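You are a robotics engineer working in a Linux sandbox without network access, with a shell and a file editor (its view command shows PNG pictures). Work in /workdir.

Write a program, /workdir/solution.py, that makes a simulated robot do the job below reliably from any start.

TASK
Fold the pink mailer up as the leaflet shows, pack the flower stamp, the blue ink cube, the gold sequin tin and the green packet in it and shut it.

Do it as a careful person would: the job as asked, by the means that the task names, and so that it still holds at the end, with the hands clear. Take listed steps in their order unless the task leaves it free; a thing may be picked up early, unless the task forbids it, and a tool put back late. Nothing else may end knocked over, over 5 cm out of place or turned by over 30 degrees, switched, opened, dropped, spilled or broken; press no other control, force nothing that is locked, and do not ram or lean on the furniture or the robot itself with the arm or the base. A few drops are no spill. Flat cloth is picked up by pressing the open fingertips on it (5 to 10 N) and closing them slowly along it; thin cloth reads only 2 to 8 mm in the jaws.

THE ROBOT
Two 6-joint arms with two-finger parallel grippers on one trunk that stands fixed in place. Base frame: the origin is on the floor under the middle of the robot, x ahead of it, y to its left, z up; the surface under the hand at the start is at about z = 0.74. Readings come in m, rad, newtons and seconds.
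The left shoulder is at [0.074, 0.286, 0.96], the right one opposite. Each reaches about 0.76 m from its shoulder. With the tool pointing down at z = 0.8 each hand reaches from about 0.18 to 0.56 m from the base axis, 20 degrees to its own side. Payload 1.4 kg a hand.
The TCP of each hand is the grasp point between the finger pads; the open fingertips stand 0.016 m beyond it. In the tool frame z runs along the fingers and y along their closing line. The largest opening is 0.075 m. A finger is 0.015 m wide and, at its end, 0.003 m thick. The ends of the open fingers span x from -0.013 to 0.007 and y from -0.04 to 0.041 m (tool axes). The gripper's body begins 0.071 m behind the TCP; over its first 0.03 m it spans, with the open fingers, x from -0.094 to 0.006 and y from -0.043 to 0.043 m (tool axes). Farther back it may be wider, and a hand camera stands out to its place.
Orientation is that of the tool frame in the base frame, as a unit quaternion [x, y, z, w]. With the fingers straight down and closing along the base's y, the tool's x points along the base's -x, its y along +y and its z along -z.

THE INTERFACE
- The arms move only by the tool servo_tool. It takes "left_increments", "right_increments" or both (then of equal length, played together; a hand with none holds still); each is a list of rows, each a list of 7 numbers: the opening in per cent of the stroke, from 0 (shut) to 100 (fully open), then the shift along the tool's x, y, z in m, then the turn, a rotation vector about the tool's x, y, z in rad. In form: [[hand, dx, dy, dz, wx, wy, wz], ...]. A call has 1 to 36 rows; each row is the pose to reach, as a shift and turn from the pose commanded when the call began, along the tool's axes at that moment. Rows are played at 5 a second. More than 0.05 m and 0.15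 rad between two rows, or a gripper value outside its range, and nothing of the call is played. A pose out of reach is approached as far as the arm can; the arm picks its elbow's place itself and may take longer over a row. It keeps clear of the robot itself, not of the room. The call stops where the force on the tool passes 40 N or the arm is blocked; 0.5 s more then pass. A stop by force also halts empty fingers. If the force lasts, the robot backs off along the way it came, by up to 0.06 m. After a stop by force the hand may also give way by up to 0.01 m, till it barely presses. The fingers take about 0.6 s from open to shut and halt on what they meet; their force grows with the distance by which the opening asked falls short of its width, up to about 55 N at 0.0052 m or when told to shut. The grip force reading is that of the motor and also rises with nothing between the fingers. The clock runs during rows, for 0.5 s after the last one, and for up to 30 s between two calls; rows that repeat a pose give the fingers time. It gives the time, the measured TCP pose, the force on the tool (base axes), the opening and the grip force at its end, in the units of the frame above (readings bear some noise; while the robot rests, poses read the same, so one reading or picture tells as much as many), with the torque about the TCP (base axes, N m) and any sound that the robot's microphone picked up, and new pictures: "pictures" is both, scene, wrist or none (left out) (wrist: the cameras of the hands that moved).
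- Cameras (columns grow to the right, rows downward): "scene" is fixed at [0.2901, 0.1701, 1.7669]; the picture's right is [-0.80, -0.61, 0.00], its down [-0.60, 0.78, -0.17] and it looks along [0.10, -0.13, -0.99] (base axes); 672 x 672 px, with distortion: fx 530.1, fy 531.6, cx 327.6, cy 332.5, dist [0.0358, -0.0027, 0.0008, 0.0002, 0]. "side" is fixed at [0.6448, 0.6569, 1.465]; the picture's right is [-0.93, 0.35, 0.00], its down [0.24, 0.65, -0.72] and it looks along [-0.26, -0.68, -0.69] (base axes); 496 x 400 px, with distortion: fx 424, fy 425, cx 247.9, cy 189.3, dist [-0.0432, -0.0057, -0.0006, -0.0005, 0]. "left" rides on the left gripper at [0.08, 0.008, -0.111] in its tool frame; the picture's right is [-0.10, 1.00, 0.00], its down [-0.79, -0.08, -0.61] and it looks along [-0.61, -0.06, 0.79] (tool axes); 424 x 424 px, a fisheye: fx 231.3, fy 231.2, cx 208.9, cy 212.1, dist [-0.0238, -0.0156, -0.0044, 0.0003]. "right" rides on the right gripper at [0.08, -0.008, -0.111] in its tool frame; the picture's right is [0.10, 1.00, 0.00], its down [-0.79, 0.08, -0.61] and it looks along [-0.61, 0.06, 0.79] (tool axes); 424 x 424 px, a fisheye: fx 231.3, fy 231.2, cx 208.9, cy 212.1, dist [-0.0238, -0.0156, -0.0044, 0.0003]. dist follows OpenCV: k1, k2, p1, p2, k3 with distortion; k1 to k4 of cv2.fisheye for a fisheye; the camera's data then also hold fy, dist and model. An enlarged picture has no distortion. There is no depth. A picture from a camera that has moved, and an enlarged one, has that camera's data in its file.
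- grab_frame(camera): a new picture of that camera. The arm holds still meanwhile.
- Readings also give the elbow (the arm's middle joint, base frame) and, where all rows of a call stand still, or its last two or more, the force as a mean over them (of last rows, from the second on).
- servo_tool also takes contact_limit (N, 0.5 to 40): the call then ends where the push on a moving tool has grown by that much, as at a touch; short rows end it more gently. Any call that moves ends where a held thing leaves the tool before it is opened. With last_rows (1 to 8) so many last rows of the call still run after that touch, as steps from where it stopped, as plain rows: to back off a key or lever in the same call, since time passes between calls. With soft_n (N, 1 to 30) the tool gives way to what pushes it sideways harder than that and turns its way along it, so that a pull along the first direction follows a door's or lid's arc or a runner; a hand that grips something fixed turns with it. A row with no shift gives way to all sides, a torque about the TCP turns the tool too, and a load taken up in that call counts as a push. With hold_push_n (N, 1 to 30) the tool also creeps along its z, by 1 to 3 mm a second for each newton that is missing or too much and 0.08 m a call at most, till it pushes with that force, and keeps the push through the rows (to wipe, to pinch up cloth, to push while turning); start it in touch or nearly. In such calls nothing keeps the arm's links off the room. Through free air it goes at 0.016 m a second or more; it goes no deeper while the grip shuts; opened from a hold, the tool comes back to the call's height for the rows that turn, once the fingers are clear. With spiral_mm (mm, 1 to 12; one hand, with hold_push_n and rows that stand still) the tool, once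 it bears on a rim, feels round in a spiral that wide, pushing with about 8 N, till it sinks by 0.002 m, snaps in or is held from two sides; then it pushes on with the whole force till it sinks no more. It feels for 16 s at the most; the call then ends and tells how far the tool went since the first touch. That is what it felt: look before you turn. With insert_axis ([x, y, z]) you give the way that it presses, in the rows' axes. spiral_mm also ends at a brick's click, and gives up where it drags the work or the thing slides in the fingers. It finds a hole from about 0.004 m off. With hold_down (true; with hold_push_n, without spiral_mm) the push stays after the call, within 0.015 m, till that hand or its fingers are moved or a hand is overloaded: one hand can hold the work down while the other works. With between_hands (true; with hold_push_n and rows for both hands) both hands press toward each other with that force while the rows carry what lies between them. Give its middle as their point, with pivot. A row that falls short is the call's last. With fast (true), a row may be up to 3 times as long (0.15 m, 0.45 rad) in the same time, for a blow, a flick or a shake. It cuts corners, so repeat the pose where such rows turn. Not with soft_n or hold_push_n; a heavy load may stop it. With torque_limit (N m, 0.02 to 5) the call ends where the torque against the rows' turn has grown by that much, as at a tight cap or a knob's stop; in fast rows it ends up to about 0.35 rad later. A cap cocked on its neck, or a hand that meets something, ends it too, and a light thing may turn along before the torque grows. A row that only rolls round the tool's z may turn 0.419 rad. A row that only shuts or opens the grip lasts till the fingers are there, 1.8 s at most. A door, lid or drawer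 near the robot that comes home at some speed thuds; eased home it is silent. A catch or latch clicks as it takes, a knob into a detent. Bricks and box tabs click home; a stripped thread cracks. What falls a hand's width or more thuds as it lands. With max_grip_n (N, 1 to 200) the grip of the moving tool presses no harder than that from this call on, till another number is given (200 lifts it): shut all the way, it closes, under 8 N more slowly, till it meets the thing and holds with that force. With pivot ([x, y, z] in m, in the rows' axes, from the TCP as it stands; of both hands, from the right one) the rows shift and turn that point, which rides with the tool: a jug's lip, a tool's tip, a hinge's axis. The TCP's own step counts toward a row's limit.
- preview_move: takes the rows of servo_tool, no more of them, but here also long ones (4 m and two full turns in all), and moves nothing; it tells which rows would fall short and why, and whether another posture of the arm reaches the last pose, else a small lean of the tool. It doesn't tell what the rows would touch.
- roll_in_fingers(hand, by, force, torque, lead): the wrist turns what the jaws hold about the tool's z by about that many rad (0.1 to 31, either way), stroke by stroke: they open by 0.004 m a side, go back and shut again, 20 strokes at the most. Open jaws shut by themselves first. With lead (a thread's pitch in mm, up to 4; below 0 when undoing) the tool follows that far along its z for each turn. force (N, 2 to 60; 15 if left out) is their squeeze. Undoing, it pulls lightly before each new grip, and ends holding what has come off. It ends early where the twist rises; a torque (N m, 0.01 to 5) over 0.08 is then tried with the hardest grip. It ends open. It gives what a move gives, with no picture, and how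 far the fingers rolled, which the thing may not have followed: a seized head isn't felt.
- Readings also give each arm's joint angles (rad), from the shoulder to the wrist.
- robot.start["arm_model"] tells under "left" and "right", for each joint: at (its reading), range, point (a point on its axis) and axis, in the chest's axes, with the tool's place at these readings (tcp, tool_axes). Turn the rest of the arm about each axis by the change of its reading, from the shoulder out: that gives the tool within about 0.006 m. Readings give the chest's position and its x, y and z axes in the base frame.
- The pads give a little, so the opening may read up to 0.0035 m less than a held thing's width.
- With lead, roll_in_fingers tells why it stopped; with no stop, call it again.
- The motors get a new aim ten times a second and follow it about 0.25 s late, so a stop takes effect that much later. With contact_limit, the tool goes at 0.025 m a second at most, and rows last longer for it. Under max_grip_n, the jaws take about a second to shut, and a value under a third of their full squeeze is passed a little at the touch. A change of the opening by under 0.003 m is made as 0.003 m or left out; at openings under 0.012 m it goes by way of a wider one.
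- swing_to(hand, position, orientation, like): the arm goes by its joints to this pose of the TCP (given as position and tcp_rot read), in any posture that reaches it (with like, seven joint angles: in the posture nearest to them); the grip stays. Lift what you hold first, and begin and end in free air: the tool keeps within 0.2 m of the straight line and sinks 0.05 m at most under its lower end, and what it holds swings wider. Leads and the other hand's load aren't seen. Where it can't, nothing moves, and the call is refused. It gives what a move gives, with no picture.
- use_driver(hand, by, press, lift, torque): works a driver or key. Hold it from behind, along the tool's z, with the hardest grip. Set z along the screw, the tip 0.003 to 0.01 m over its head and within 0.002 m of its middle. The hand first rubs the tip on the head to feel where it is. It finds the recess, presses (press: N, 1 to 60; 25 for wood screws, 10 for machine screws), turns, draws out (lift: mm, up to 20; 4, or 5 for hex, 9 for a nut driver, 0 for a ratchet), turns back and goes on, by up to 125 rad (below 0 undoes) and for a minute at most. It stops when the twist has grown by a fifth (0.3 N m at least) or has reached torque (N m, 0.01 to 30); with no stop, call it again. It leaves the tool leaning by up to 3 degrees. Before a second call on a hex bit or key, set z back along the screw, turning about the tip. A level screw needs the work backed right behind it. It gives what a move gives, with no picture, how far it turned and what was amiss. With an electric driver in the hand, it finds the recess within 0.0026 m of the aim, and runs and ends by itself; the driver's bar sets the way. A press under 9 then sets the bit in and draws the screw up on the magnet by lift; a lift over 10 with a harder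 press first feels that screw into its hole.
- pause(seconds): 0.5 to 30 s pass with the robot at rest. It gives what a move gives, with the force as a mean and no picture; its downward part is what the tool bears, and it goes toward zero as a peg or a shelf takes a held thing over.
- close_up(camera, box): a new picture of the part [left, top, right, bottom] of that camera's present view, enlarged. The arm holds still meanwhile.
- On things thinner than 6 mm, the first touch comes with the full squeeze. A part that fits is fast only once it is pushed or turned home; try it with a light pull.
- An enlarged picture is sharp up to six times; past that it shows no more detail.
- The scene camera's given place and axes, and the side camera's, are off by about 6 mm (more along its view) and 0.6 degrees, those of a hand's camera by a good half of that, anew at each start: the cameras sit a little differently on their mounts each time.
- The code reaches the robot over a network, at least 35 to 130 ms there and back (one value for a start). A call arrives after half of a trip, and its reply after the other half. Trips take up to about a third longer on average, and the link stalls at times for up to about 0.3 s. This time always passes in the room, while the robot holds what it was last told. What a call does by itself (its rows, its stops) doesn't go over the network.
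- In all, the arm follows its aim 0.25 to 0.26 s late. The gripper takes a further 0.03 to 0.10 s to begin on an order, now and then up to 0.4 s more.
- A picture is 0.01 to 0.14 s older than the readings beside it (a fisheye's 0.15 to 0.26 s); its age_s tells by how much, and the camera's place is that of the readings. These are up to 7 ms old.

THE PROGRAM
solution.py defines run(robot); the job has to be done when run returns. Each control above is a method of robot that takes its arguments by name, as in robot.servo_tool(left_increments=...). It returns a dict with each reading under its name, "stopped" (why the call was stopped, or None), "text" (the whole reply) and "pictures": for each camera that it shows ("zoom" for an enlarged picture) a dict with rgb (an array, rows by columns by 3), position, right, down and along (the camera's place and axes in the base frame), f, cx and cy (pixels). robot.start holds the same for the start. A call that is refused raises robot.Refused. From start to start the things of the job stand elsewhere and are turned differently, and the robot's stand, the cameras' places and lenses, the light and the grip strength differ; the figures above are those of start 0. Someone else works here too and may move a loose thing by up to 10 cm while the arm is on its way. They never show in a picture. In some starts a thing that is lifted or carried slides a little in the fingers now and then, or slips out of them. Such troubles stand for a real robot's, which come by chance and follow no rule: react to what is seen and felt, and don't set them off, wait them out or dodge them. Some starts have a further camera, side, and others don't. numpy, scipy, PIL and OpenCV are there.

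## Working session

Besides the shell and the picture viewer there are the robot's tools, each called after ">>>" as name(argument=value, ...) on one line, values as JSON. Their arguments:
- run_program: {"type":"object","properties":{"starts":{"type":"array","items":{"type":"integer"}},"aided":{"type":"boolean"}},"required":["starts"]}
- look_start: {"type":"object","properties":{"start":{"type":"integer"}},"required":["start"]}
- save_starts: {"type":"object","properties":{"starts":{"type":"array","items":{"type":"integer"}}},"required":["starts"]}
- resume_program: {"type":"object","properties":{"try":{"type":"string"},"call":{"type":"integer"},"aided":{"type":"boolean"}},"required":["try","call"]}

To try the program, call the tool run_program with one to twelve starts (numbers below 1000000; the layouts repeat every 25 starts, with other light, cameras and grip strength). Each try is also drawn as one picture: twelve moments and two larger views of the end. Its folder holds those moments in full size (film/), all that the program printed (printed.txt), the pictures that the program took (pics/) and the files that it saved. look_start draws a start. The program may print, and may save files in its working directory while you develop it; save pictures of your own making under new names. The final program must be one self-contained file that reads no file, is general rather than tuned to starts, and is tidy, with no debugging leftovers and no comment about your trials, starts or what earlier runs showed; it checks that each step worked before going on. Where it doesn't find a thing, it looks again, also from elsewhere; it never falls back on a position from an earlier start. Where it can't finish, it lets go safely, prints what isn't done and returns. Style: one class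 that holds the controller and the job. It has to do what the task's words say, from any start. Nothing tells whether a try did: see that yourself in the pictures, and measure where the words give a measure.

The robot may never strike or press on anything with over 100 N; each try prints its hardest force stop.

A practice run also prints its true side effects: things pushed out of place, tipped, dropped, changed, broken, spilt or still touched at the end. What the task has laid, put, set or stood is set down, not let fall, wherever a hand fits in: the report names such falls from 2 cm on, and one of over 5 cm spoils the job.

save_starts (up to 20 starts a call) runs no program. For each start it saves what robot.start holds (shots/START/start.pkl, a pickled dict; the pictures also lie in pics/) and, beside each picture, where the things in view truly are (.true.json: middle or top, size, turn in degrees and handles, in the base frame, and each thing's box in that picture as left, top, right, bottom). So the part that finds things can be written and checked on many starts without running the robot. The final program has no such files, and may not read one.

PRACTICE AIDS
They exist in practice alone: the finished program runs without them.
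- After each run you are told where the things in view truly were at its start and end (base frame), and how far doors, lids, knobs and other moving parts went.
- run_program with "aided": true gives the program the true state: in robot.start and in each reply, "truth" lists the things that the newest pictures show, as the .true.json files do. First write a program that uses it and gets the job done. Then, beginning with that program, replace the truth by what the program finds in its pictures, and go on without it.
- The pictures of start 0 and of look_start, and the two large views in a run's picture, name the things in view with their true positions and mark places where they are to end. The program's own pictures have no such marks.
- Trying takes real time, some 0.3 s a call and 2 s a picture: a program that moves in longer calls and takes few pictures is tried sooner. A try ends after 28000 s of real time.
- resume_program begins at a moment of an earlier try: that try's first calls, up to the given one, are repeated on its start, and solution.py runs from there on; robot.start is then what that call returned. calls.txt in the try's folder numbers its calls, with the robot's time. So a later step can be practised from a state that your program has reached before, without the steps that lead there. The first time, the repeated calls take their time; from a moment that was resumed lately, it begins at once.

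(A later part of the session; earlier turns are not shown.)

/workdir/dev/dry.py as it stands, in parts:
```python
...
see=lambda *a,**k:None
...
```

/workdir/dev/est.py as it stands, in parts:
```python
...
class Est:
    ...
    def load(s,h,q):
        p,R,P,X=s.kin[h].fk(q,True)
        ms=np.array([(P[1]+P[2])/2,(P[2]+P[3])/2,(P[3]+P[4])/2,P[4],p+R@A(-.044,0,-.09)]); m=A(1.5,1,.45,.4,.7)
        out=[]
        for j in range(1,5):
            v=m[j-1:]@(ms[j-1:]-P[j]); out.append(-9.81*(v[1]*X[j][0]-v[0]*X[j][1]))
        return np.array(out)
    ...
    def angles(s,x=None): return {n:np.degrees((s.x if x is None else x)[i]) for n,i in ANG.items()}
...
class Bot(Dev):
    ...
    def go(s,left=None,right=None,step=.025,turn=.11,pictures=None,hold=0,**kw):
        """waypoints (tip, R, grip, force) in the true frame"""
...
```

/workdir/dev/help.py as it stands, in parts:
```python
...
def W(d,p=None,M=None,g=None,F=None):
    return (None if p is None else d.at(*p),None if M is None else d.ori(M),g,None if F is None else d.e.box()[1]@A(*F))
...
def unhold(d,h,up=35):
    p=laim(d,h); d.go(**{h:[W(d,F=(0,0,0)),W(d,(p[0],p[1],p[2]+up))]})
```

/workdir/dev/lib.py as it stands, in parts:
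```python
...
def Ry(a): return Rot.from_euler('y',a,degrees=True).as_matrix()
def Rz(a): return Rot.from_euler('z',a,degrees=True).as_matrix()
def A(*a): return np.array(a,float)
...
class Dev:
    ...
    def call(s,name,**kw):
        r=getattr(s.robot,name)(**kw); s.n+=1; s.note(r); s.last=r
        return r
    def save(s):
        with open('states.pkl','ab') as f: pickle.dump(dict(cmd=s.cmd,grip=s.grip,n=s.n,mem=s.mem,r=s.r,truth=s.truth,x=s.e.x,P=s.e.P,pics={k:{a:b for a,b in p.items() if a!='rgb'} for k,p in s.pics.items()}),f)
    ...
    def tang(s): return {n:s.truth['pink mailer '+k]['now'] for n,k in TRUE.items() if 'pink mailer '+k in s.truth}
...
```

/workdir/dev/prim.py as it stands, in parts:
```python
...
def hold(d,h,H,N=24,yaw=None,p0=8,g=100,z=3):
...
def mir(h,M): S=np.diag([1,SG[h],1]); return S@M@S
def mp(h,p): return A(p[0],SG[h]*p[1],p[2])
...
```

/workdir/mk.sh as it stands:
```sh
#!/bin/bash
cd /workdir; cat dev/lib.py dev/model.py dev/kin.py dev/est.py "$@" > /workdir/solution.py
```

```bash
cd /workdir; cat dev/help.py dev/prim.py; echo ------; cat dev/e27.py
```

```text
SG={'left':1,'right':-1}
def loc(d,h): c,B=d.e.box(); return (d.tip(h)[0]-c)@B*1000
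def laim(d,h): c,B=d.e.box(); return (d.aim(h)[0]-c)@B*1000
def both(d,*pts,M=None,g=None,hands=SG,**kw):
    w={}
    for h in hands:
        s=SG[h]; S=np.diag([1,s,1]); w[h]=[(d.at(p[0],s*p[1],p[2]),None if M is None else d.ori(S@M@S),g) for p in pts]
    return d.go(**w,**kw)
def touch(d,pts,z=4,need=2.5):
    z={h:z for h in pts}; todo=list(pts)
    for k in range(8):
        d.go(**{h:[(d.at(*pts[h],z[h]),)] for h in todo},hold=1)
        todo=[h for h in todo if loc(d,h)[2]-z[h]<need]
        if not todo: break
        for h in todo: z[h]-=2
    for h in pts:
        R=d.tip(h)[1]; d.off[h]=d.off[h]+A(0,0,loc(d,h)[2]/1000/-R[2,2])
    print('off',d.off)
def look(d,cams=('left','right','scene'),radii=(14,10,6,4,3,3),sh=.003):
    if sh: d.e.shifted(sh,sh*300)
    info=d.e.observe([d.pic(c) for c in cams],radii); c,B=d.e.box(); print('   look',info,np.round(c,4),round(np.degrees(np.arctan2(B[1,0],B[0,0])),2))
def W(d,p=None,M=None,g=None,F=None):
    return (None if p is None else d.at(*p),None if M is None else d.ori(M),g,None if F is None else d.e.box()[1]@A(*F))
def one(d,h,*pts,M=None,g=None,F=None,**kw):
    return d.go(**{h:[W(d,p,M,g,F) for p in pts]},**kw)
def two(d,L,R,ML=None,MR=None,g=None,**kw):
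    return d.go(**{h:[W(d,p,M,g) for p in pts] for h,pts,M in(('left',L,ML),('right',R,MR))},**kw)
def azim(d,h,p):
    v=(d.at(*p)-d.e.kin[h].pt[0])@d.e.box()[1]; return np.degrees(np.arctan2(v[1],v[0]))
def reach(d,h,pts,M,margin=.015):
    K=d.e.kin[h]; q=d.q[h]
    for p in pts:
        R=d.ori(M); P=d.at(*p)-R@d.off[h]; u=(P-K.pt[0])*A(1,1,0); q,e=d.e.command(h,P+margin*u/np.linalg.norm(u),R,q)
        if e>.001: return False
    return True
def first(d,h,pts,Ms):
    for k,M in enumerate(Ms):
        if reach(d,h,pts,M): print('   posture',h,k); return M
    raise RuntimeError('no posture '+h)
def hold(d,h,H,N=20,p0=8,g=100,M=None,z=3):
    d.off[h]=A(.006,0,.016)
    if M is None: M=first(d,h,[(*H,0),(*H,40)],[Rz(azim(d,h,(*H,0)))@Ry(-p) for p in range(p0,50,4)])
    d.go(**{h:[W(d,(*H,z+30),M,g),W(d,(*H,z+8))]})
    d.go(**{h:[W(d,(*H,z-1)),W(d,F=(0,0,-N))]},step=.005)
def unhold(d,h,up=35):
    p=laim(d,h); d.go(**{h:[W(d,F=(0,0,0)),W(d,(p[0],p[1],p[2]+up))]})
UP=A(0,0,1)
def nrm(v): return v/np.linalg.norm(v)
def polar(H,u,a,r,back=0):
    a=np.radians(a); e=u*np.cos(a)+UP*np.sin(a); n=u*np.sin(a)-UP*np.cos(a)
    return H+e*r+n*back,e
def padoff(d,h,M,u,g):
    R=M@DOWN; sy=np.sign(R[:,1]@u); x=.006 if R[2,0]<-.05 else (-.0049 if R[2,0]>.05 else .0005)
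    d.off[h]=A(x,sy*.0375*g/100,.016)
def strut(d,h,H,u,L,M,N,top,O,g=55,lead=3,dz=3.5):
    padoff(d,h,M,u,g); E=H+u*L
    one(d,h,E+u*5+UP*30,M=M,g=g); one(d,h,E+u*5+UP*8)
    one(d,h,E+u*3.5-UP*dz,step=.005,hold=1); one(d,h,E-UP*dz,F=-u*N,hold=1)
    w=[]
    for a in range(5,top+1,5):
        p,e=polar(H,u,a,L,1.5); w.append(W(d,p+UP*lead,F=-e*N))
    d.go(**{h:w},step=.003,pictures='wrist'); d.angles(O)
    p,e=polar(H,u,top-15,L+12)
    d.go(**{h:[W(d,p,F=(0,0,0)),W(d,p+u*20)]},step=.015,pictures='wrist',hold=1); d.angles(O)
def scoop(d,h,H,u,L,M,a0,top,O,g=55,N=4,dip=12,r1=None,wait=0,back=True):
    padoff(d,h,M,u,g); E,_=polar(H,u,a0,L,1.5); R=M@DOWN; slope=-(R[:,2]@u)/-R[2,2]
    z=max(4,E[2]-dip); T=E+(z-E[2])*(UP+u*slope); v=T-H; r0=np.linalg.norm(v); b0=np.degrees(np.arctan2(v[2],v@u)); r1=r1 or L-16
    one(d,h,T+u*22+UP*25,T+u*16,M=M,g=g); one(d,h,T,step=.006)
    w=[]
    for a in np.linspace(b0,top,int((top-b0)/8)+2):
        t=np.clip((a-b0)/(70-b0),0,1); p,e=polar(H,u,a,r0+(r1-r0)*t,1.5*t+3*np.clip((a-90)/60,0,1)); w.append(W(d,p,F=-e*N*(1-t)))
    d.go(**{h:w},step=.008,pictures='wrist',hold=1); d.angles(O)
    if wait: d.call('pause',seconds=wait)
    if back:
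        rest=.55*(top-12)
        d.go(**{h:[W(d,polar(H,u,a,r1,4)[0]) for a in np.linspace(top,rest-10,8)]+[W(d,polar(H,u,rest-10,L+15,14)[0]+UP*10)]},step=.015,pictures='wrist',hold=1); d.angles(O)
X,Y=A(1,0,0),A(0,1,0)
def fix(d):
    c,B=d.box(); d.e.x[BOX:BOX+2]=c[:2]; d.e.x[BOX+5]=np.arctan2(B[1,0],B[0,0])
def see(d,cams=('scene',),**k):
    t=d.tang(); d.e.bent(3,**t); look(d,cams,**k)
def hold(d,h,H,N=24,yaw=None,p0=8,g=100,z=3):
    d.off[h]=A(.006,0,.016)
    if yaw is None: yaw=azim(d,h,(*H,0))
    M=first(d,h,[(*H,0),(*H,40)],[Rz(yaw)@Ry(-p) for p in range(p0,50,4)])
    d.go(**{h:[W(d,(*H,z+30),M,g),W(d,(*H,z+8))]})
    F=N*.35; d.go(**{h:[W(d,(*H,z)),W(d,F=(0,0,-F))]},step=.005)
    for k in range(4):
        f=d.F(h)[2]
        if f>N-4: break
        F+=min(8,(N-f)*.55); d.go(**{h:[W(d,F=(0,0,-F))]})
OTHER={'left':'right','right':'left'}
def strut(d,h,H,u,L,M,N,top,O,g=55,lead=3,dz=2.5):
    padoff(d,h,M,u,g); E=H+u*L; o=OTHER[h]; F0=d.force[o]@d.e.box()[1]
    one(d,h,E+u*5+UP*30,M=M,g=g); one(d,h,E+u*5+UP*8)
    one(d,h,E+u*4-UP*dz,step=.005,hold=1)
    ts=(.25,.5,.75,1)
    d.go(**{h:[W(d,E+u*4*(1-t)-UP*dz,F=-u*N*t) for t in ts],o:[W(d,F=F0+u*N*.5*t) for t in ts]},hold=1,pictures='wrist'); d.angles(O)
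    w=[]
    for a in range(5,top+1,5):
        p,e=polar(H,u,a,L,1.5); w.append(W(d,p+UP*lead,F=-e*N))
    d.go(**{h:w[:4]},step=.003,pictures='wrist'); d.angles(O)
    d.go(**{h:w[4:]},step=.004,pictures='wrist'); d.angles(O)
    p,e=polar(H,u,top-15,L+12)
    d.go(**{h:[W(d,p,F=(0,0,0)),W(d,p+u*20)],o:[W(d,F=F0)]},step=.015,pictures='wrist',hold=1); d.angles(O)
def strut(d,h,H,u,L,M,N,top,O,g=55,lead=3,dz=2.5,down=6,step=.004):
    padoff(d,h,M,u,g); E=H+u*L; o=OTHER[h]; F0=d.force[o]@d.e.box()[1]
    one(d,h,E+u*5+UP*30,M=M,g=g); one(d,h,E+u*5+UP*8)
    one(d,h,E+u*4-UP*dz,step=.005,hold=1)
    ts=(.25,.5,.75,1)
    d.go(**{h:[W(d,E+u*4*(1-t)-UP*dz,F=-u*N*t-UP*down*t) for t in ts],o:[W(d,F=F0+u*N*.4*t) for t in ts]},hold=1,pictures='wrist'); d.angles(O)
    w=[]
    for a in range(5,top+1,5):
        p,e=polar(H,u,a,L,1.5); w.append(W(d,p+UP*lead,F=-e*N-UP*down*max(0,1-a/10)))
    d.go(**{h:w[:2]},step=step,pictures='wrist'); d.angles(O)
    d.go(**{h:w[2:5]},step=step,pictures='wrist'); d.angles(O)
    d.go(**{h:w[5:]},step=step,pictures='wrist'); d.angles(O)
    p,e=polar(H,u,top-15,L+12)
    d.go(**{h:[W(d,p,F=(0,0,0)),W(d,p+u*20)],o:[W(d,F=F0)]},step=.015,pictures='wrist',hold=1); d.angles(O)
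def over(d,h,H,u,a0,top,r0,r1,Mf,O,y=None,wait=2,back=3):
    """closed fingers push a flap from a0 to top"""
    def w(a,b=back):
        t=np.clip((a-a0)/(top-a0),0,1); return W(d,polar(H,u,a,r0+(r1-r0)*t,b)[0],Mf(t),0)
    d.go(**{h:[w(a) for a in np.linspace(a0,top,14)]},step=.012,pictures='both',hold=1); d.angles(O)
    if wait: d.call('pause',seconds=wait)
    return w
def mir(h,M): S=np.diag([1,SG[h],1]); return S@M@S
def mp(h,p): return A(p[0],SG[h]*p[1],p[2])
def front_ear(d,h,O,gap=9,wait=2):
    M=mir(h,Rx(-28)@Rz(-90)); d.off[h]=A(0,0,.016); z=36
    def w(a,g=75,r=40): a=np.radians(a); return W(d,mp(h,(-61.5+r*np.sin(a)-g/2,94.8+r*np.cos(a),z)),M,g/.75)
    d.go(**{h:[W(d,mp(h,(-115,190,100)),M,60),w(-35,45,48)]}); 
    d.go(**{h:[w(a,g) for a,g in((-15,45),(0,45),(20,45),(40,50),(60,55),(80,60),(100,60),(120,55),(140,45))]},step=.012,pictures='wrist'); d.angles(O)
    d.go(**{h:[W(d,mp(h,(-63.5+g/2,58,z)),M,g/.75) for g in(28,20,14,gap)]},hold=2,pictures='wrist'); d.angles(O)
    d.call('pause',seconds=wait)
    d.go(**{h:[W(d,mp(h,(-63.5+20,58,z)),M,60),W(d,mp(h,(-43,90,z+60)))]},pictures='both'); d.angles(O)
def back_ear(d,h,O,top=150,lean=38,r=42,wait=2):
    d.off[h]=A(0,0,.010)
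    def w(a,g,r=r,z=40): return W(d,mp(h,A(61.5,94.8,z)+Rz(a)@A(0,r,0)),mir(h,Rz(a-90)@Ry(-lean)),g)
    d.go(**{h:[w(0,60,r+60,110)]}); d.go(**{h:[w(0,60)]},pictures='wrist'); d.go(**{h:[w(0,7)]},hold=3); d.angles(O)
    for lo,hi in((0,90),(90,top)):
        d.go(**{h:[w(a,7) for a in np.linspace(lo,hi,9)[1:]]},pictures='both' if hi==top else 'wrist',turn=.13); d.angles(O)
    d.call('pause',seconds=wait)
    d.go(**{h:[w(a,7) for a in np.linspace(top,85,6)[1:]]+[w(85,25),w(85,25),w(80,25,r+40,95)]},pictures='both',turn=.13); d.angles(O)
------
def run(robot):
    d=Bot(robot,('041_start12',63)); O='front back lid wingL wingR fearL bearL'; h='left'
    p=laim(d,h); unhold(d,'right',50)
    d.go(left=[W(d,p+A(-35,0,45)),W(d,(-60,100,130),Rx(-25)@Ry(-18)@Rz(-90),55)],right=[W(d,(20,-65,60),Rz(90)@Ry(-35),60)],pictures='both')
    see(d,('left','right','scene'))
    hold(d,'right',(32,-60),yaw=90,p0=35,N=27,g=60)
    scoop(d,h,A(-61.5,65,1.5),-X,62.8,Rx(-25)@Ry(-18)@Rz(-90),d.tang()['front'],138,O,N=2,wait=3,r1=52)
    unhold(d,'right',90)
    d.go(left=[W(d,(-60,190,130)),W(d,(90,190,150),Rx(-30)@Ry(-10),0)],right=[W(d,(0,-205,60),Rz(90)@Ry(-30),100)],pictures='both'); d.angles(O)
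    see(d,('left','right','scene'))
    hold(d,'right',(0,-212),yaw=90,p0=30,N=27)
    d.off[h]=A(0,0,.016); a0=d.tang()['back']-18
    Mf=lambda a:Rx(np.interp(a,(90,140),(-50,-25)))@Ry(-5)
    def w(a): return W(d,polar(A(61.5,np.interp(a,(60,95),(66,50)),1.5),X,a,np.interp(a,(50,110,140),(120,100,85)),3)[0],Mf(a))
    P=polar(A(61.5,66,1.5),X,a0,120)[0]
    one(d,h,P+A(0,70,10),M=Mf(0)); one(d,h,P,step=.012)
    for lo,hi in((a0,90),(90,140)):
        d.go(left=[w(a) for a in np.linspace(lo,hi,7)[1:]],step=.015,pictures='wrist'); d.angles(O)
    d.call('pause',seconds=3)
    d.go(left=[w(a) for a in np.linspace(140,70,8)[1:]],step=.02); one(d,h,(100,220,120),pictures='both'); d.angles(O)
    see(d,('left','right','scene'))
    back_ear(d,h,O)
    front_ear(d,h,O)
    d.save()
```

```bash
cd /workdir; ls runs | tail -8; ls runs/043_start12 runs/043_start12/pics | head -80; cat runs/043_start12/printed.txt | tail -70; cat mo.py; cat dev/dry.py dev/util.py dev/probe.py
```

```text
036_start12
037_start12
038_start12
039_start12
040_start12
041_start12
042_start12
043_start12
runs/043_start12:
calls.txt
film
film.png
pics
printed.txt
solution.py
states.pkl

runs/043_start12/pics:
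093_left.json
093_left.png
093_right.json
093_right.png
093_scene.json
093_scene.png
101_left.json
101_left.png
103_left.json
103_left.png
106_left.json
106_left.png
106_right.json
106_right.png
106_scene.json
106_scene.png
112_left.json
112_left.png
114_left.json
114_left.png
117_left.json
117_left.png
117_scene.json
117_scene.png
119_left.json
119_left.png
121_left.json
121_left.png
123_left.json
123_left.png
123_scene.json
123_scene.png
125_left.json
125_left.png
125_scene.json
125_scene.png
127_left.json
127_left.png
128_left.json
128_left.png
131_left.json
131_left.png
131_scene.json
131_scene.png
#64 t=141.6 r tip=[-21.  -46.4  51.5] err=[ 1.  -1.4 -1.5] rot=0.4 F=[-0.2 -0.3 -0.8] gap=75.0
#65 t=145.6 l tip=[-58.9  99.5 126.5] err=[ 1.1 -0.5 -3.5] rot=0.3 F=[ 1.5 -0.4  0.9] gap=40.9
#65 t=145.6 r tip=[ 20.1 -64.9  58.3] err=[ 0.1  0.1 -1.7] rot=0.5 F=[-0.5 -0.5  0. ] gap=44.8
   look [(427, 324), (342, 189), (487, 274)] [0.4    0.1195 0.74  ] 3.64
   posture right 0
#66 t=147.1 r tip=[ 31.7 -58.9  10.2] err=[-0.3  1.1 -0.8] rot=0.5 F=[-0.3 -0.3  1.1] gap=44.8
#67 t=148.7 r tip=[ 29.1 -60.   -0.6] err=[-2.9 -0.  -3.6] rot=0.5 F=[ 1.1 -1.5 14.1] gap=44.8
#68 t=149.6 r tip=[ 25.2 -63.   -4. ] err=[-6.7 -3.  -7. ] rot=0.9 F=[-0.1 -0.4 20.9] gap=44.8
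#69 t=150.4 r tip=[ 23.6 -63.6  -7.7] err=[ -8.4  -3.6 -10.7] rot=1.5 F=[ 1.5 -0.4 26.5] gap=44.8
#70 t=152.2 l tip=[-129.9   65.    15.7] err=[-1.   0.  -2.9] rot=0.3 F=[-0.2 -0.4  1.6] gap=40.9
#71 t=153.4 l tip=[-113.4   64.3   14.7] err=[-0.5 -0.7 -3.8] rot=0.4 F=[-0.5  0.1  0.1] gap=40.9
#72 t=157.4 l tip=[-44.1  64.9  31.6] err=[-18.7  -0.1  -7.6] rot=4.5 F=[-5.   0.9  3.3] gap=40.9
   ang: front=117.9 back=41.9 lid=-0.1* fearL=0.0 bearL=0.2 wingL=90.5* wingR=0.6* | [0.4, 0.12, 0.741] 4.0 0
#74 t=163.9 l tip=[-113.6   64.    68.3] err=[-0.4 -1.  -2.9] rot=0.1 F=[ 0.4 -0.3 -0.7] gap=40.9
   ang: front=66.3 back=41.9 lid=-0.1* fearL=0.0 bearL=0.2* wingL=90.5* wingR=0.6 | [0.401, 0.12, 0.741] 4.0 0
#75 t=166.3 r tip=[ 30.9 -58.4  89.7] err=[-1.   1.7 -3.3] rot=0.2 F=[ 1.1  0.8 -0.8] gap=44.8
#76 t=171.2 l tip=[ 89.8 189.  146.3] err=[-0.2 -1.  -3.7] rot=0.2 F=[ 2.4 -0.1 -0. ] gap=0.0
#76 t=171.2 r tip=[   0.4 -208.2   55.1] err=[ 0.4 -3.2 -4.9] rot=0.3 F=[ 0.1 -0.  -0.7] gap=75.0
   ang: front=66.3* back=41.9* lid=-0.1* fearL=0.0* bearL=0.2 wingL=90.5 wingR=0.6 | [0.401, 0.12, 0.742] 4.0 0
   look [(382, 335), (424, 268), (485, 348)] [0.4009 0.12   0.74  ] 3.91
   posture right 0
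#77 t=172.7 r tip=[   0.2 -214.4    7.7] err=[ 0.2 -2.4 -3.3] rot=0.3 F=[-0.8 -1.2  0.1] gap=75.0
#78 t=174.2 r tip=[  -2.  -213.7   -0.2] err=[-2.  -1.7 -3.2] rot=0.4 F=[ 0.8 -2.5 22.2] gap=74.8
#79 t=175.0 r tip=[  -3.  -214.2   -0.9] err=[-3.  -2.2 -3.9] rot=0.5 F=[ 0.6 -2.7 23.1] gap=74.8
#80 t=176.8 l tip=[171.  137.4  57.5] err=[-0.2  1.4 -2.6] rot=0.4 F=[-2.4 -0.6  0. ] gap=0.0
#81 t=178.6 l tip=[169.9  64.6  45.8] err=[-1.3 -1.4 -4.3] rot=0.6 F=[ 1.2 -0.1  0.6] gap=0.0
#82 t=181.6 l tip=[ 68.1  51.8 104.1] err=[ 3.5 -0.4 -4. ] rot=1.0 F=[ 3.5  2.  -0.2] gap=0.0
   ang: front=66.3* back=90.6 lid=4.2 fearL=0.0* bearL=0.1 wingL=90.5 wingR=0.6* | [0.401, 0.12, 0.746] 4.0 2
#83 t=183.8 l tip=[ 7.9 47.3 59.5] err=[ 9.6 -2.7  1. ] rot=2.1 F=[ 0.8 -0.3  1.9] gap=0.0
   ang: front=66.2 back=135.8 lid=4.5 fearL=0.0 bearL=-1.0 wingL=90.5 wingR=0.6* | [0.401, 0.12, 0.742] 4.0 0
#85 t=189.5 l tip=[102.8  60.8 102.7] err=[-0.3 -0.6 -4.3] rot=0.4 F=[-1.4 -0.8 -0.6] gap=0.0
#86 t=191.5 l tip=[100.4 219.8 117.5] err=[ 0.4 -0.2 -2.5] rot=0.6 F=[-2.  -1.5 -0.4] gap=0.0
   ang: front=66.1* back=78.2* lid=1.6* fearL=0.0* bearL=-1.3 wingL=90.5 wingR=0.6 | [0.401, 0.12, 0.742] 4.0 0
   look [(380, 352), (418, 188), (429, 292)] [0.401  0.1204 0.74  ] 3.88
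#87 t=195.8 l tip=[ 60.9 195.6 106.4] err=[-0.6 -1.2 -3.6] rot=0.4 F=[ 0.2 -0.2 -0.5] gap=45.4
#88 t=197.2 l tip=[ 63.5 136.1  38.7] err=[ 2.  -0.7 -1.3] rot=0.2 F=[0.2 1.2 0.5] gap=45.4
#89 t=198.8 l tip=[ 68.1 135.5  39.6] err=[ 6.6 -1.3 -0.4] rot=1.1 F=[0.4 0.7 3. ] gap=5.3
   ang: front=66.1* back=78.2* lid=1.6* fearL=0.0* bearL=-3.0 wingL=90.5 wingR=0.6* | [0.401, 0.12, 0.742] 4.0 0
#90 t=202.6 l tip=[21.4 97.5 38.5] err=[ 1.9  2.7 -1.5] rot=0.5 F=[-1.   0.9  0.2] gap=5.0
   ang: front=66.1* back=82.7 lid=1.6* fearL=0.0 bearL=84.7 wingL=128.7 wingR=0.6* | [0.401, 0.12, 0.742] 4.0 0
#91 t=206.9 l tip=[39.  60.8 38.9] err=[-1.5  2.3 -1.1] rot=3.4 F=[-0.1 -2.6  0.2] gap=5.9
   ang: front=65.9 back=77.7 lid=-12.7 fearL=0.0* bearL=142.7 wingL=148.8 wingR=0.6* | [0.398, 0.121, 0.747] 5.0 3
STOPPED stopped in row 5 (left hand): the held thing left the tool; the commanded pose is now the measured one
RESYNC []
#93 t=211.6 l tip=[25.  76.9 37.4] err=[0.1 0.4 0.1] rot=0.1 F=[-0.5  0.1  0.1] gap=5.0
   ang: front=65.9 back=78.2 lid=-12.7* fearL=0.2 bearL=116.4 wingL=135.2 wingR=0.6* | [0.398, 0.122, 0.743] 5.0 1
#94 t=216.8 l tip=[-122.8  140.8   34. ] err=[-11.2   6.7  -2. ] rot=2.4 F=[-1.7  4.1  4. ] gap=44.8
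#95 t=220.5 l tip=[-60.3  90.5  31.6] err=[-2.  26.4 -4.4] rot=7.7 F=[1.2 9.7 3.4] gap=44.5
   ang: front=49.2 back=78.2* lid=-12.7* fearL=-0.6 bearL=116.4* wingL=135.2* wingR=0.6 | [0.45, 0.095, 0.742] -8.0 0
#96 t=222.2 l tip=[-63.6  81.3  31.1] err=[-4.6 23.3 -4.9] rot=6.6 F=[0.1 8.1 1.9] gap=8.1
   ang: front=48.5 back=78.2* lid=-12.7* fearL=-0.6 bearL=79.7 wingL=135.2* wingR=0.6* | [0.437, 0.09, 0.742] -4.0 0
#98 t=226.2 l tip=[-44.   89.4  94.6] err=[-1.  -0.6 -1.3] rot=0.3 F=[ 0.1  0.4 -1.1] gap=45.1
   ang: front=62.0 back=78.2* lid=-12.7* fearL=-0.6 bearL=79.7* wingL=135.2* wingR=0.6 | [0.451, 0.084, 0.742] -8.0 0
#!/usr/bin/env python3
import sys,os
from PIL import Image, ImageDraw
cols=int(sys.argv[1]); w=int(sys.argv[2]); fs=sys.argv[3:]
ims=[Image.open(f).convert('RGB') for f in fs]
ims=[i.resize((w,int(w*i.size[1]/i.size[0])),Image.LANCZOS) for i in ims]
rows=[ims[i:i+cols] for i in range(0,len(ims),cols)]
H=[max(i.size[1] for i in r) for r in rows]
W=Image.new('RGB',(cols*w,sum(H)))
for k,(f,i) in enumerate(zip(fs,ims)):
    d=ImageDraw.Draw(i); d.rectangle([0,0,90,12],fill=(0,0,0)); d.text((2,0),os.path.basename(f)[:-4],fill=(255,255,0))
    W.paste(i,(k%cols*w,sum(H[:k//cols])))
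W.save('/workdir/v/a.png')
"""dry run: IK only"""
import sys,io,os
os.chdir('/tmp')
src=open('/workdir/solution.py').read(); exec(src)
class Fake:
    start={}
    def __getattr__(s,n): return lambda **k: dict(stopped=None,text='',pictures={'zoom':None})
def _move(s,left=None,right=None,**k):
    for h,w in(('left',left),('right',right)):
        if w:
            p,R,g=w[-1]; s.cmd[h]=(p,R); s.r[h+'_position']=p; s.r[h+'_tcp_rot']=Rot.from_matrix(R).as_quat(); s.r[h+'_joint angles']=np.insert(s.q[h],2,0)
    s.n+=1; s.last=dict(stopped=None,text=''); return s.last
_init=Dev.__init__
def init(s,robot,state=None):
    with open(f'/workdir/runs/{state[0]}/states.pkl','rb') as f: robot.start=pickle.load(f)['r']
    _init(s,robot,state)
Dev.__init__=init; Dev.move=_move; Dev.save=lambda s:None; Dev.angles=lambda *a,**k:None; Dev.zoom=lambda *a,**k:None
import collections
Dev.tang=lambda s:collections.defaultdict(lambda:40.)
see=lambda *a,**k:None
look=lambda *a,**k:None
Bot.tell=lambda s,h: print(s.n,h,np.round(laim(s,h)),np.round(s.q[h],2)) if len(sys.argv)>1 else None
run(Fake()); print('dry ok')
exec(open('/workdir/dev/lib.py').read()); exec(open('/workdir/dev/model.py').read())
from PIL import Image
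import glob
def load(f):
    p=json.load(open(f[:-4]+'.json')); p={k:(np.array(v) if isinstance(v,list) else v) for k,v in p.items()}
    p['rgb']=np.array(Image.open(f).convert('RGB')); return p
def show(ims,cols,f='/workdir/v/a.png'):
    h=max(i.shape[0] for i in ims); w=max(i.shape[1] for i in ims); W=np.zeros((h*((len(ims)-1)//cols+1),w*cols,3),np.uint8)
    for k,i in enumerate(ims): W[k//cols*h:k//cols*h+i.shape[0],k%cols*w:k%cols*w+i.shape[1]]=i
    Image.fromarray(W).save(f)
exec(open('/workdir/dev/kin.py').read())
exec(open('/workdir/dev/est.py').read())
import re
def prev(d,ways):
    args={}
    for h,w in ways.items():
        p0,R0=d.cmd[h]
        args[h+'_increments']=[[float(g),*map(float,R0.T@(p-R@A(0,0,.016)-p0)),*map(float,rvec(R0.T@R))] for p,R,g in w]
    return d.robot.preview_move(**args)['text']
def room(d,L,R,show=False):
    """L,R=(p mm, M, grip); clearance in mm along the line between"""
    pl,pr=d.at(*L[0]),d.at(*R[0]); u=(pl-pr)*A(1,1,0); u/=np.linalg.norm(u)
    Rl,Rr=d.ori(L[1]),d.ori(R[1]); far=pr+A(0,-.15,.05)
    t=prev(d,{'left':[(d.cmd['left'][0],d.cmd['left'][1],L[2]),(pl,Rl,L[2]),(pl,Rl,L[2]),(pl,Rl,L[2])],'right':[(far,Rr,R[2]),(far,Rr,R[2]),(pr-u*.08,Rr,R[2]),(pr+u*.1,Rr,R[2])]})
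    if show: print(t)
    m=re.findall(r'row (\d): ([^;]*); short by ([\d.]+) m',t)
    return [(int(a),b[-22:],round(100-1000*float(c))) for a,b,c in m]
```

View /workdir/start0/pics/000_scene.png

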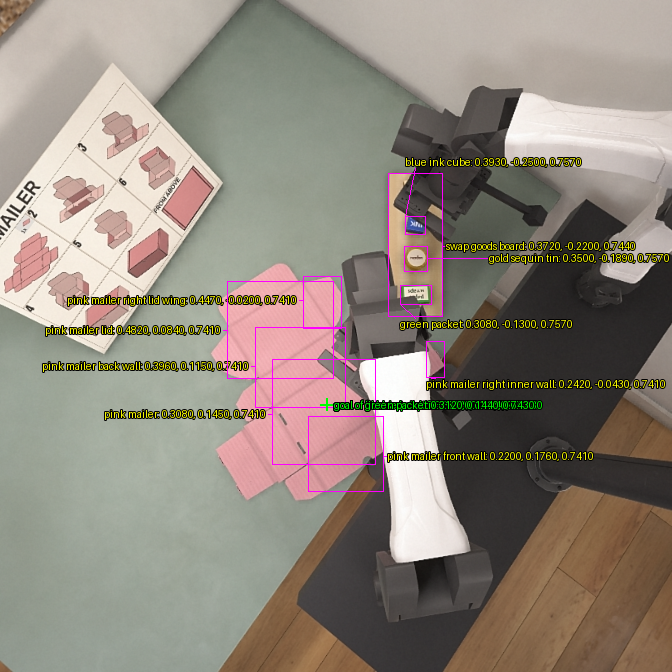

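```bash
cd /workdir; python3 mo.py 3 560 runs/043_start12/pics/117_scene.png runs/043_start12/pics/117_left.png runs/043_start12/pics/125_scene.png runs/043_start12/pics/123_left.png runs/043_start12/pics/121_left.png runs/043_start12/pics/125_left.png; cat dev/e18.py dev/e24.py dev/e25.py dev/e10.py; tail -5 runs/043_start12/calls.txt
```

```text
def run(robot):
    d=Bot(robot,('022_start12',18)); O='front back lid wingL'; h='left'
    X,Y=A(1,0,0),A(0,1,0)
    one(d,h,(-100,60,70),M=Rz(-90),g=55)
    hold(d,'right',(150,-50))
    H=A(-61.5,35,1.5)
    strut(d,h,H,-X,62.8,Ry(-9)@Rz(-90),11,60,O)
    scoop(d,h,H,-X,62.8,Ry(-15)@Rz(-90),d.tang()['front'],105,O,N=6)
    H=A(192,87.4,1.5)
    ML=first(d,h,[(192,144,-3),(192,90,60)],[Rx(-9)@Ry(-p) for p in range(0,50,4)])
    one(d,h,(-80,60,110),(150,150,90),M=Rz(-45))
    strut(d,h,H,Y,53.1,ML,9,60,O)
    ML=first(d,h,[(192,144,-3),(192,90,60),(192,50,10)],[Rx(-28)@Ry(-p) for p in range(0,50,4)])
    scoop(d,h,H,Y,53.1,ML,d.tang()['wingL'],175,O,wait=3)
    d.save()
def run(robot):
    d=Bot(robot,('033_start12',45)); O='front back lid wingL outerL outerR'
    d.go(left=[W(d,(190,110,110),Ry(-14),45)])
    d.off['right']=A(.006,0,.016); h='right'; H=(-95,-15); M=Rx(25)@Rz(90)
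    d.go(right=[W(d,(*H,40),M,50),W(d,(*H,11))]); d.go(right=[W(d,(*H,3)),W(d,F=(0,0,-12))],step=.005)
    h='left'; d.off[h]=A(0,0,.008)
    one(d,h,(192,81,80),(192,83,30)); one(d,h,(192,85,30),g=0,hold=8,max_grip_n=8); d.angles(O); print(d.r['left_grasp_force'])
    def at(a,b): return W(d,A(-61.5,85,1.5)+Ry(-a)@(A(123,0,0)+Ry(-b)@A(130.5,0,28.5)),Ry(-14-(a+b)*.45))
    def leg(p,q,**k):
        d.go(left=[at(*(A(*p)+(A(*q)-A(*p))*t)) for t in np.linspace(0,1,7)[1:]],step=.02,**k); d.angles(O)
    leg((0,0),(30,15),pictures='wrist'); leg((30,15),(68,15),pictures='both'); d.call('pause',seconds=2)
    leg((68,15),(25,40),pictures='wrist'); leg((25,40),(3,65),pictures='wrist'); leg((3,65),(3,98),pictures='both'); d.call('pause',seconds=2)
    leg((3,98),(3,50)); 
    unhold(d,'right'); d.go(left=[W(d,g=60)],hold=2,pictures='both',max_grip_n=200); d.angles(O)
    d.save()
def run(robot):
    d=Bot(robot,('040_start12',53)); O='front back lid wingL outerL outerR'; h='left'
    def at(a,b,e=0): return W(d,A(-61.5,85,1.5)+Ry(-a)@(A(123,0,0)+Ry(-b)@A(130.5+e,0,28.5)),Ry(-14-(a+b)*.45))
    d.go(left=[at(a,8) for a in(60,50,40,30)],step=.03); unhold(d,'right',50)
    d.go(left=[at(a,8) for a in(20,10,0)],right=[W(d,(-40,-60,70),Rz(25)@Ry(-28),100)],step=.02); d.angles(O)
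    hold(d,'right',(-22,-45),yaw=25,p0=28); d.angles(O)
    d.go(left=[at(0,b,2) for b in range(10,96,10)]+[at(0,95,2)],step=.02,pictures='wrist'); d.angles(O)
    d.call('pause',seconds=2)
    d.go(left=[at(0,b) for b in(80,65,52)],step=.02); d.go(left=[W(d,g=50)],hold=2,max_grip_n=200); d.angles(O)
    p=laim(d,h); unhold(d,'right',50)
    d.go(left=[W(d,p+A(-35,0,45)),W(d,(90,190,150),Rx(-30)@Ry(-10),0)],right=[W(d,(-10,-185,70),Rz(60)@Ry(-28))],pictures='both'); d.angles(O)
    see(d,('left','right','scene'))
    hold(d,'right',(0,-190),yaw=80,p0=24)
    d.off[h]=A(0,0,.016); H=A(61.5,66,1.5); a0=d.tang()['back']-22
    Mf=lambda t:Rx(-50+28*np.clip((t-.5)*2,0,1))@Ry(-5)
    P=polar(H,X,a0,100)[0]
    one(d,h,P+A(0,70,10),M=Mf(0)); one(d,h,P,step=.012,pictures='wrist'); d.angles(O)
    def w(a): return W(d,polar(H,X,a,np.interp(a,(120,160),(100,56)),3)[0],Mf((a-a0)/(165-a0)))
    for lo,hi in((a0,60),(60,90),(90,130),(130,165)):
        d.go(left=[w(a) for a in np.linspace(lo,hi,5)[1:]],step=.015,pictures='both' if hi==165 else 'wrist'); d.angles(O)
    d.call('pause',seconds=2)
    d.go(left=[w(a) for a in np.linspace(165,70,10)[1:]],step=.02); one(d,h,(100,170,110),pictures='both'); d.angles(O)
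    d.save()
def drag(d,x,y,hd,pts={'left':(0,110),'right':(0,-110)},depth=4,**kw):
    c0,B0=d.e.box(); h0=np.degrees(np.arctan2(B0[1,0],B0[0,0]))
    M={'left':Rx(-5),'right':Rx(20)@Ry(-12)}
    def pose(h,t,z):
        c=c0+(A(x,y,c0[2])-c0)*t; B=Rz(h0+(hd-h0)*t); return (c+B@A(*pts[h],z)/1000,B@M[h]@DOWN,0)
    d.go(**{h:[pose(h,0,40),pose(h,0,10)] for h in pts})
    d.go(**{h:[pose(h,0,3-depth)] for h in pts},step=.005,hold=1)
    d.go(**{h:[pose(h,t,3-depth) for t in np.linspace(0,1,12)[1:]] for h in pts},step=.012,hold=2,pictures='scene',**kw); d.angles()
    d.go(**{h:[pose(h,1,50)] for h in pts},pictures='scene'); d.angles()
    c,B=d.box(); d.e.x[BOX:BOX+2]=c[:2]; d.e.x[BOX+5]=np.arctan2(B[1,0],B[0,0])
def run(robot):
    d=Bot(robot,('017_start12',6))
    drag(d,.40,.12,20)
    drag(d,.38,.10,0,depth=2)
    drag(d,.39,.12,0,depth=0,hold_push_n=3)
    print(d.last['text'])
    d.save()
94 216.8 s servo_tool
95 220.5 s servo_tool
96 222.2 s servo_tool
97 224.8 s pause
98 226.2 s servo_tool
```

View /workdir/v/a.png

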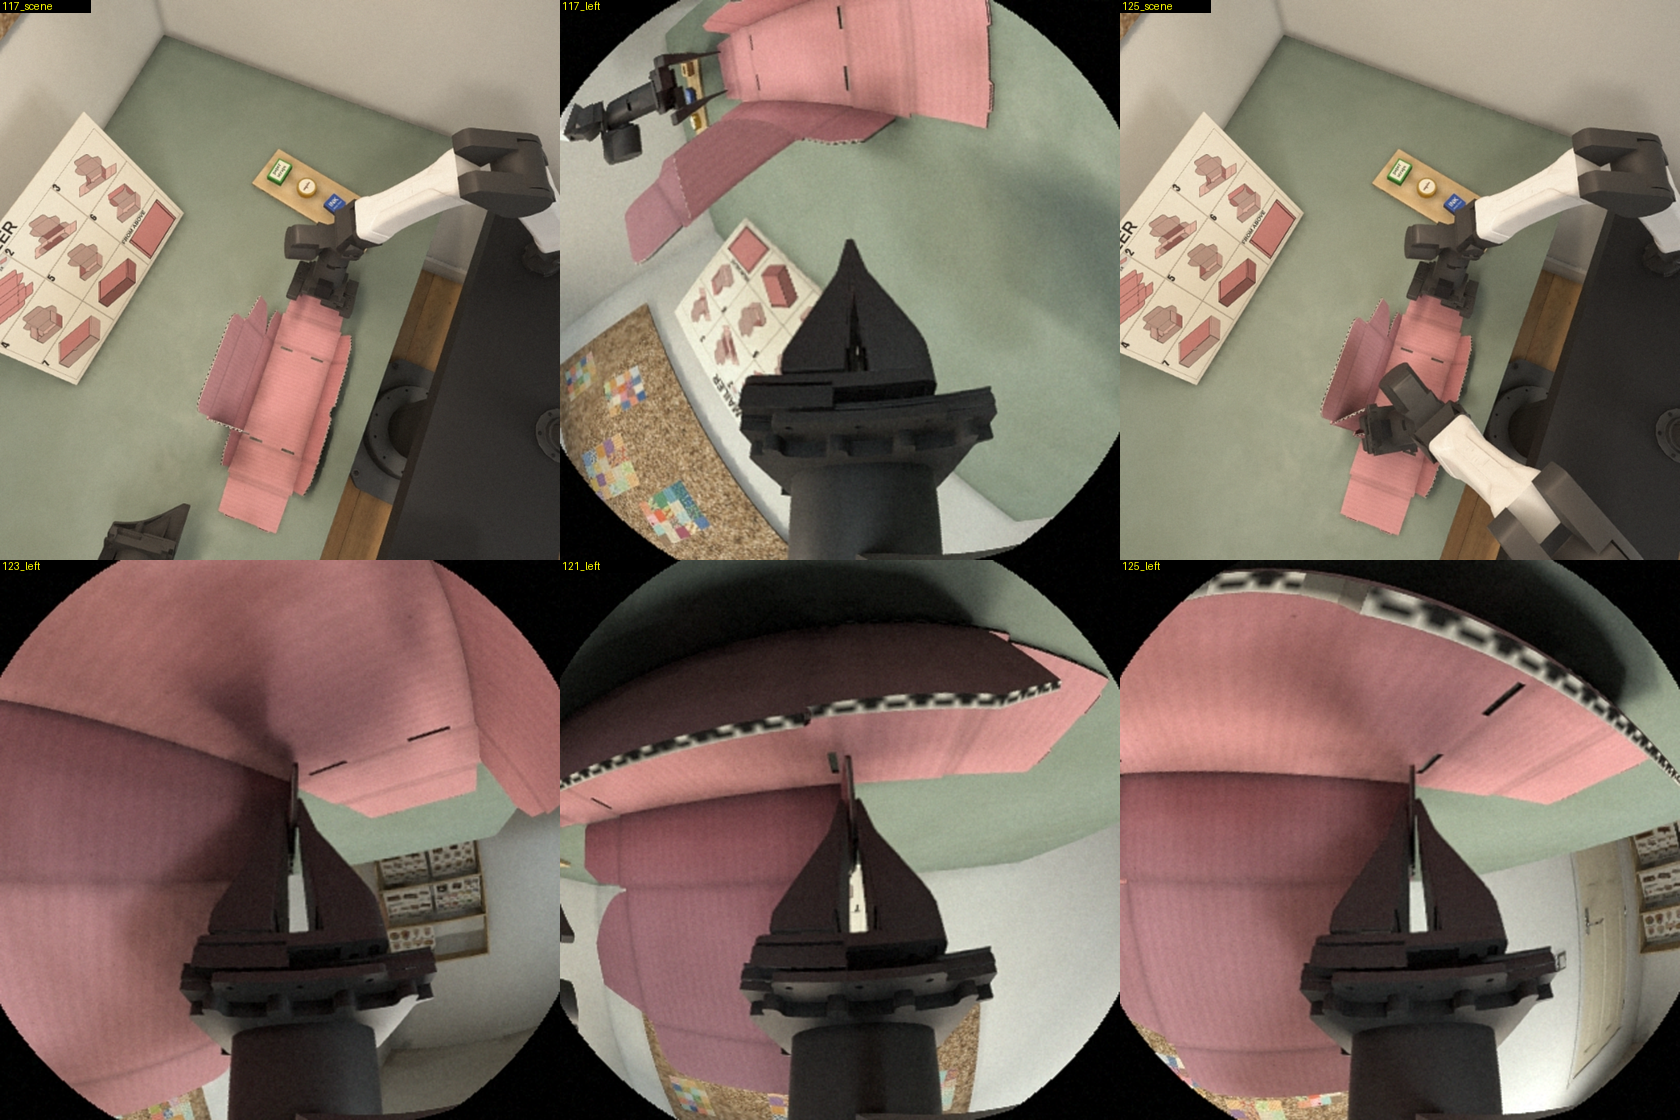

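```bash
cd /workdir; cat >> dev/prim.py <<'EOF'
def ear(d,h,end,O,top=150,r=42,z=38,wait=2,a0=0):
    """end +1 back, -1 front"""
    d.off[h]=A(0,0,.010); wall=d.tang()['back' if end>0 else 'front']
    def w(a,g,r=r,z=z,lean=90):
        p=A(end*(61.5+z/np.tan(np.radians(lean))),94.8,z)+Rz(end*a)@A(0,r,0); b=max(a,a0)
        return W(d,mp(h,p),mir(h,Rz(b-90)@Ry(-38) if end>0 else Rz(90-b)@Ry(-18)),g)
    d.go(**{h:[w(0,60,r+60,110) if end>0 else w(0,60,r+10,110,80)]}); d.go(**{h:[w(0,60,lean=wall)]},pictures='wrist')
    d.go(**{h:[w(0,30,lean=wall),w(a0,7,lean=(90+wall)/2)]},hold=2); d.angles(O)
    for lo,hi in((a0,90),(90,top)):
        d.go(**{h:[w(a,7) for a in np.linspace(lo,hi,9)[1:]]},pictures='wrist',turn=.13); d.angles(O)
    d.call('pause',seconds=wait)
    d.go(**{h:[w(top-8,25),w(top-15,25)]+[w(a,25) for a in np.linspace(top-15,85,5)[1:]]+[w(85,35,r+(35 if end>0 else -10),100)]},pictures='both',turn=.13); d.angles(O)
EOF
cat > dev/e28.py <<'EOF'
def run(robot):
    d=Bot(robot,('043_start12',86)); O='front back lid wingL wingR fearL bearL fearR bearR'; h='left'
    d.truth['pink mailer front wall']['now']=66.1
    ear(d,h,1,O); ear(d,h,-1,O)
    unhold(d,'right',90)
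    d.go(left=[W(d,(-20,150,120)),W(d,(0,205,60),Rz(-90)@Ry(-30),100)],right=[W(d,(20,-210,110))],pictures='both'); d.angles(O)
    see(d,('left','right','scene'))
    hold(d,'left',(0,212),yaw=-90,p0=30,N=27)
    h='right'
    ear(d,h,1,O); ear(d,h,-1,O,a0=25)
    d.save()
EOF
./mk.sh dev/help.py dev/prim.py dev/e28.py; python3 dev/dry.py v | tail -40
```

```text
87 left [ 62. 197. 110.] [-0.22  0.58  1.59  1.08  0.98 -1.74]
88 left [107. 137.  38.] [-0.07  0.81  1.51  0.82  0.96 -1.54]
89 left [ 79. 137.  38.] [-0.07  0.72  1.67  0.74  0.96 -1.55]
90 left [19. 95. 38.] [ 0.34  0.33  2.44 -0.27  1.86  0.36]
91 left [41. 58. 38.] [0.52 0.69 1.74 0.74 2.29 1.68]
93 left [-15. 102. 100.] [ 0.34 -0.02  2.5  -0.    1.81  0.29]
94 left [-81. 147. 110.] [0.23 0.07 2.23 0.93 1.93 1.92]
95 left [-107.  137.   38.] [0.3  0.2  2.45 0.61 1.92 1.99]
96 left [-79. 137.  38.] [0.27 0.28 2.34 0.62 1.93 1.95]
97 left [-20.  95.  38.] [0.31 0.36 2.23 0.24 1.74 0.39]
98 left [-40.  58.  38.] [ 0.4   0.35  2.24  0.28  1.45 -0.52]
100 left [-30.  98. 100.] [0.32 0.17 2.17 0.5  1.76 0.48]
101 right [  -1. -213.   93.] [ 0.41  0.51  1.71  0.73  1.06 -1.22]
102 left [  0. 205.  60.] [-0.21  0.44  2.01  0.77  1.11 -1.7 ]
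102 right [  20. -210.  110.] [ 0.4   0.56  1.56  0.83  1.05 -1.23]
   posture left 0
103 left [  0. 212.  11.] [-0.22  0.55  2.04  0.64  1.11 -1.72]
104 left [ -0. 212.   3.] [-0.22  0.57  2.05  0.61  1.11 -1.72]
105 left [ -0. 212.   3.] [-0.22  0.57  2.05  0.61  1.11 -1.72]
106 left [ -0. 212.   3.] [-0.22  0.57  2.05  0.61  1.11 -1.72]
107 left [ -0. 212.   3.] [-0.22  0.57  2.05  0.61  1.11 -1.72]
108 left [ -0. 212.   3.] [-0.22  0.57  2.05  0.61  1.11 -1.72]
109 right [  61. -197.  110.] [ 0.34  0.71  1.39  0.83  0.91 -1.26]
110 right [ 107. -137.   38.] [ 0.43  1.06  1.04  0.76  0.93 -1.16]
111 right [  79. -137.   38.] [ 0.45  0.94  1.27  0.64  0.94 -1.13]
112 right [ 19. -95.  38.] [0.82 0.73 1.7  0.19 1.99 0.6 ]Traceback (most recent call last):
  File "/workdir/dev/dry.py", line 23, in <module>
    run(Fake()); print('dry ok')
    ~~~^^^^^^^^
  File "<string>", line 549, in run
  File "<string>", line 537, in ear
  File "<string>", line 357, in go
RuntimeError: right unreachable [0.4391 0.0595 0.778 ] 0.00277731812074298 [0.8921 1.4021 0.3601 1.4817 2.2121 1.6638]
```

```bash
cd /workdir; cat >> dev/prim.py <<'EOF'
def ear(d,h,end,O,top=145,r=44,z=36,wait=2,a0=0):
    """end +1 back, -1 front"""
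    d.off[h]=A(0,0,.010); wall=d.tang()['back' if end>0 else 'front']
    def w(a,g,r=r,z=z,lean=82):
        p=A(end*(61.5+z/np.tan(np.radians(lean))),94.8,z)+Rz(end*a)@A(0,r,0); b=max(a,a0)
        return W(d,mp(h,p),mir(h,Rz(b-90)@Ry(-np.interp(a,(80,135),(38,22))) if end>0 else Rz(90-b)@Ry(-18)),g)
    d.go(**{h:[w(0,60,r+60,110) if end>0 else w(0,60,r+10,110)]}); d.go(**{h:[w(0,60,lean=wall)]},pictures='wrist')
    d.go(**{h:[w(0,30,lean=wall),w(a0,9)]},hold=2); d.angles(O)
    for lo,hi in((a0,90),(90,top)):
        d.go(**{h:[w(a,9) for a in np.linspace(lo,hi,9)[1:]]},pictures='wrist',turn=.13); d.angles(O)
    d.call('pause',seconds=wait)
    d.go(**{h:[w(top-8,25),w(top-15,25)]+[w(a,25) for a in np.linspace(top-15,85,5)[1:]]+[w(85,35,r+(25 if end>0 else -10),95)]},pictures='both',turn=.13); d.angles(O)
EOF
./mk.sh dev/help.py dev/prim.py dev/e28.py; python3 dev/dry.py v | tail -16; python3 - <<'EOF'
import pickle,glob
s=pickle.load(open('/workdir/shots/12/start.pkl','rb')); print(s['arm_model']['left']['range'])
EOF
```

```text
98 left [-41.  59.  36.] [ 0.41  0.35  2.25  0.25  1.48 -0.43]
100 left [-41.  98.  95.] [0.33 0.15 2.22 0.48 1.77 0.49]
101 right [  -1. -213.   93.] [ 0.41  0.51  1.71  0.73  1.06 -1.22]
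102 left [  0. 205.  60.] [-0.21  0.44  2.01  0.77  1.11 -1.7 ]
102 right [  20. -210.  110.] [ 0.4   0.56  1.56  0.83  1.05 -1.23]
   posture left 0
103 left [  0. 212.  11.] [-0.22  0.55  2.04  0.64  1.11 -1.72]
104 left [ -0. 212.   3.] [-0.22  0.57  2.05  0.61  1.11 -1.72]
105 left [ -0. 212.   3.] [-0.22  0.57  2.05  0.61  1.11 -1.72]
106 left [ -0. 212.   3.] [-0.22  0.57  2.05  0.61  1.11 -1.72]
107 left [ -0. 212.   3.] [-0.22  0.57  2.05  0.61  1.11 -1.72]
108 left [ -0. 212.   3.] [-0.22  0.57  2.05  0.61  1.11 -1.72]
109 right [  77. -199.  110.] [ 0.33  0.77  1.28  0.89  0.91 -1.28]
110 right [ 104. -139.   36.] [ 0.43  1.05  1.07  0.75  0.93 -1.16]
111 right [  67. -139.   36.] [ 0.46  0.9   1.37  0.58  0.94 -1.13]
112 right [ 23. -95.  36.] [0.81 0.76 1.64 0.27 1.95 0.6 ]
[[-2.58309, 3.01942], [-1.53589, 2.05949], [0.0, 0.0], [0.03491, 3.05433], [-1.53589, 1.53589], [0.03491, 3.10669], [-2.05949, 2.05949]]Traceback (most recent call last):
  File "/workdir/dev/dry.py", line 23, in <module>
    run(Fake()); print('dry ok')
    ~~~^^^^^^^^
  File "<string>", line 561, in run
  File "<string>", line 549, in ear
  File "<string>", line 357, in go
RuntimeError: right unreachable [0.4462 0.0646 0.776 ] 0.009895186701630159 [0.796  1.5399 0.3603 1.5095 1.9324 1.6565]
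```

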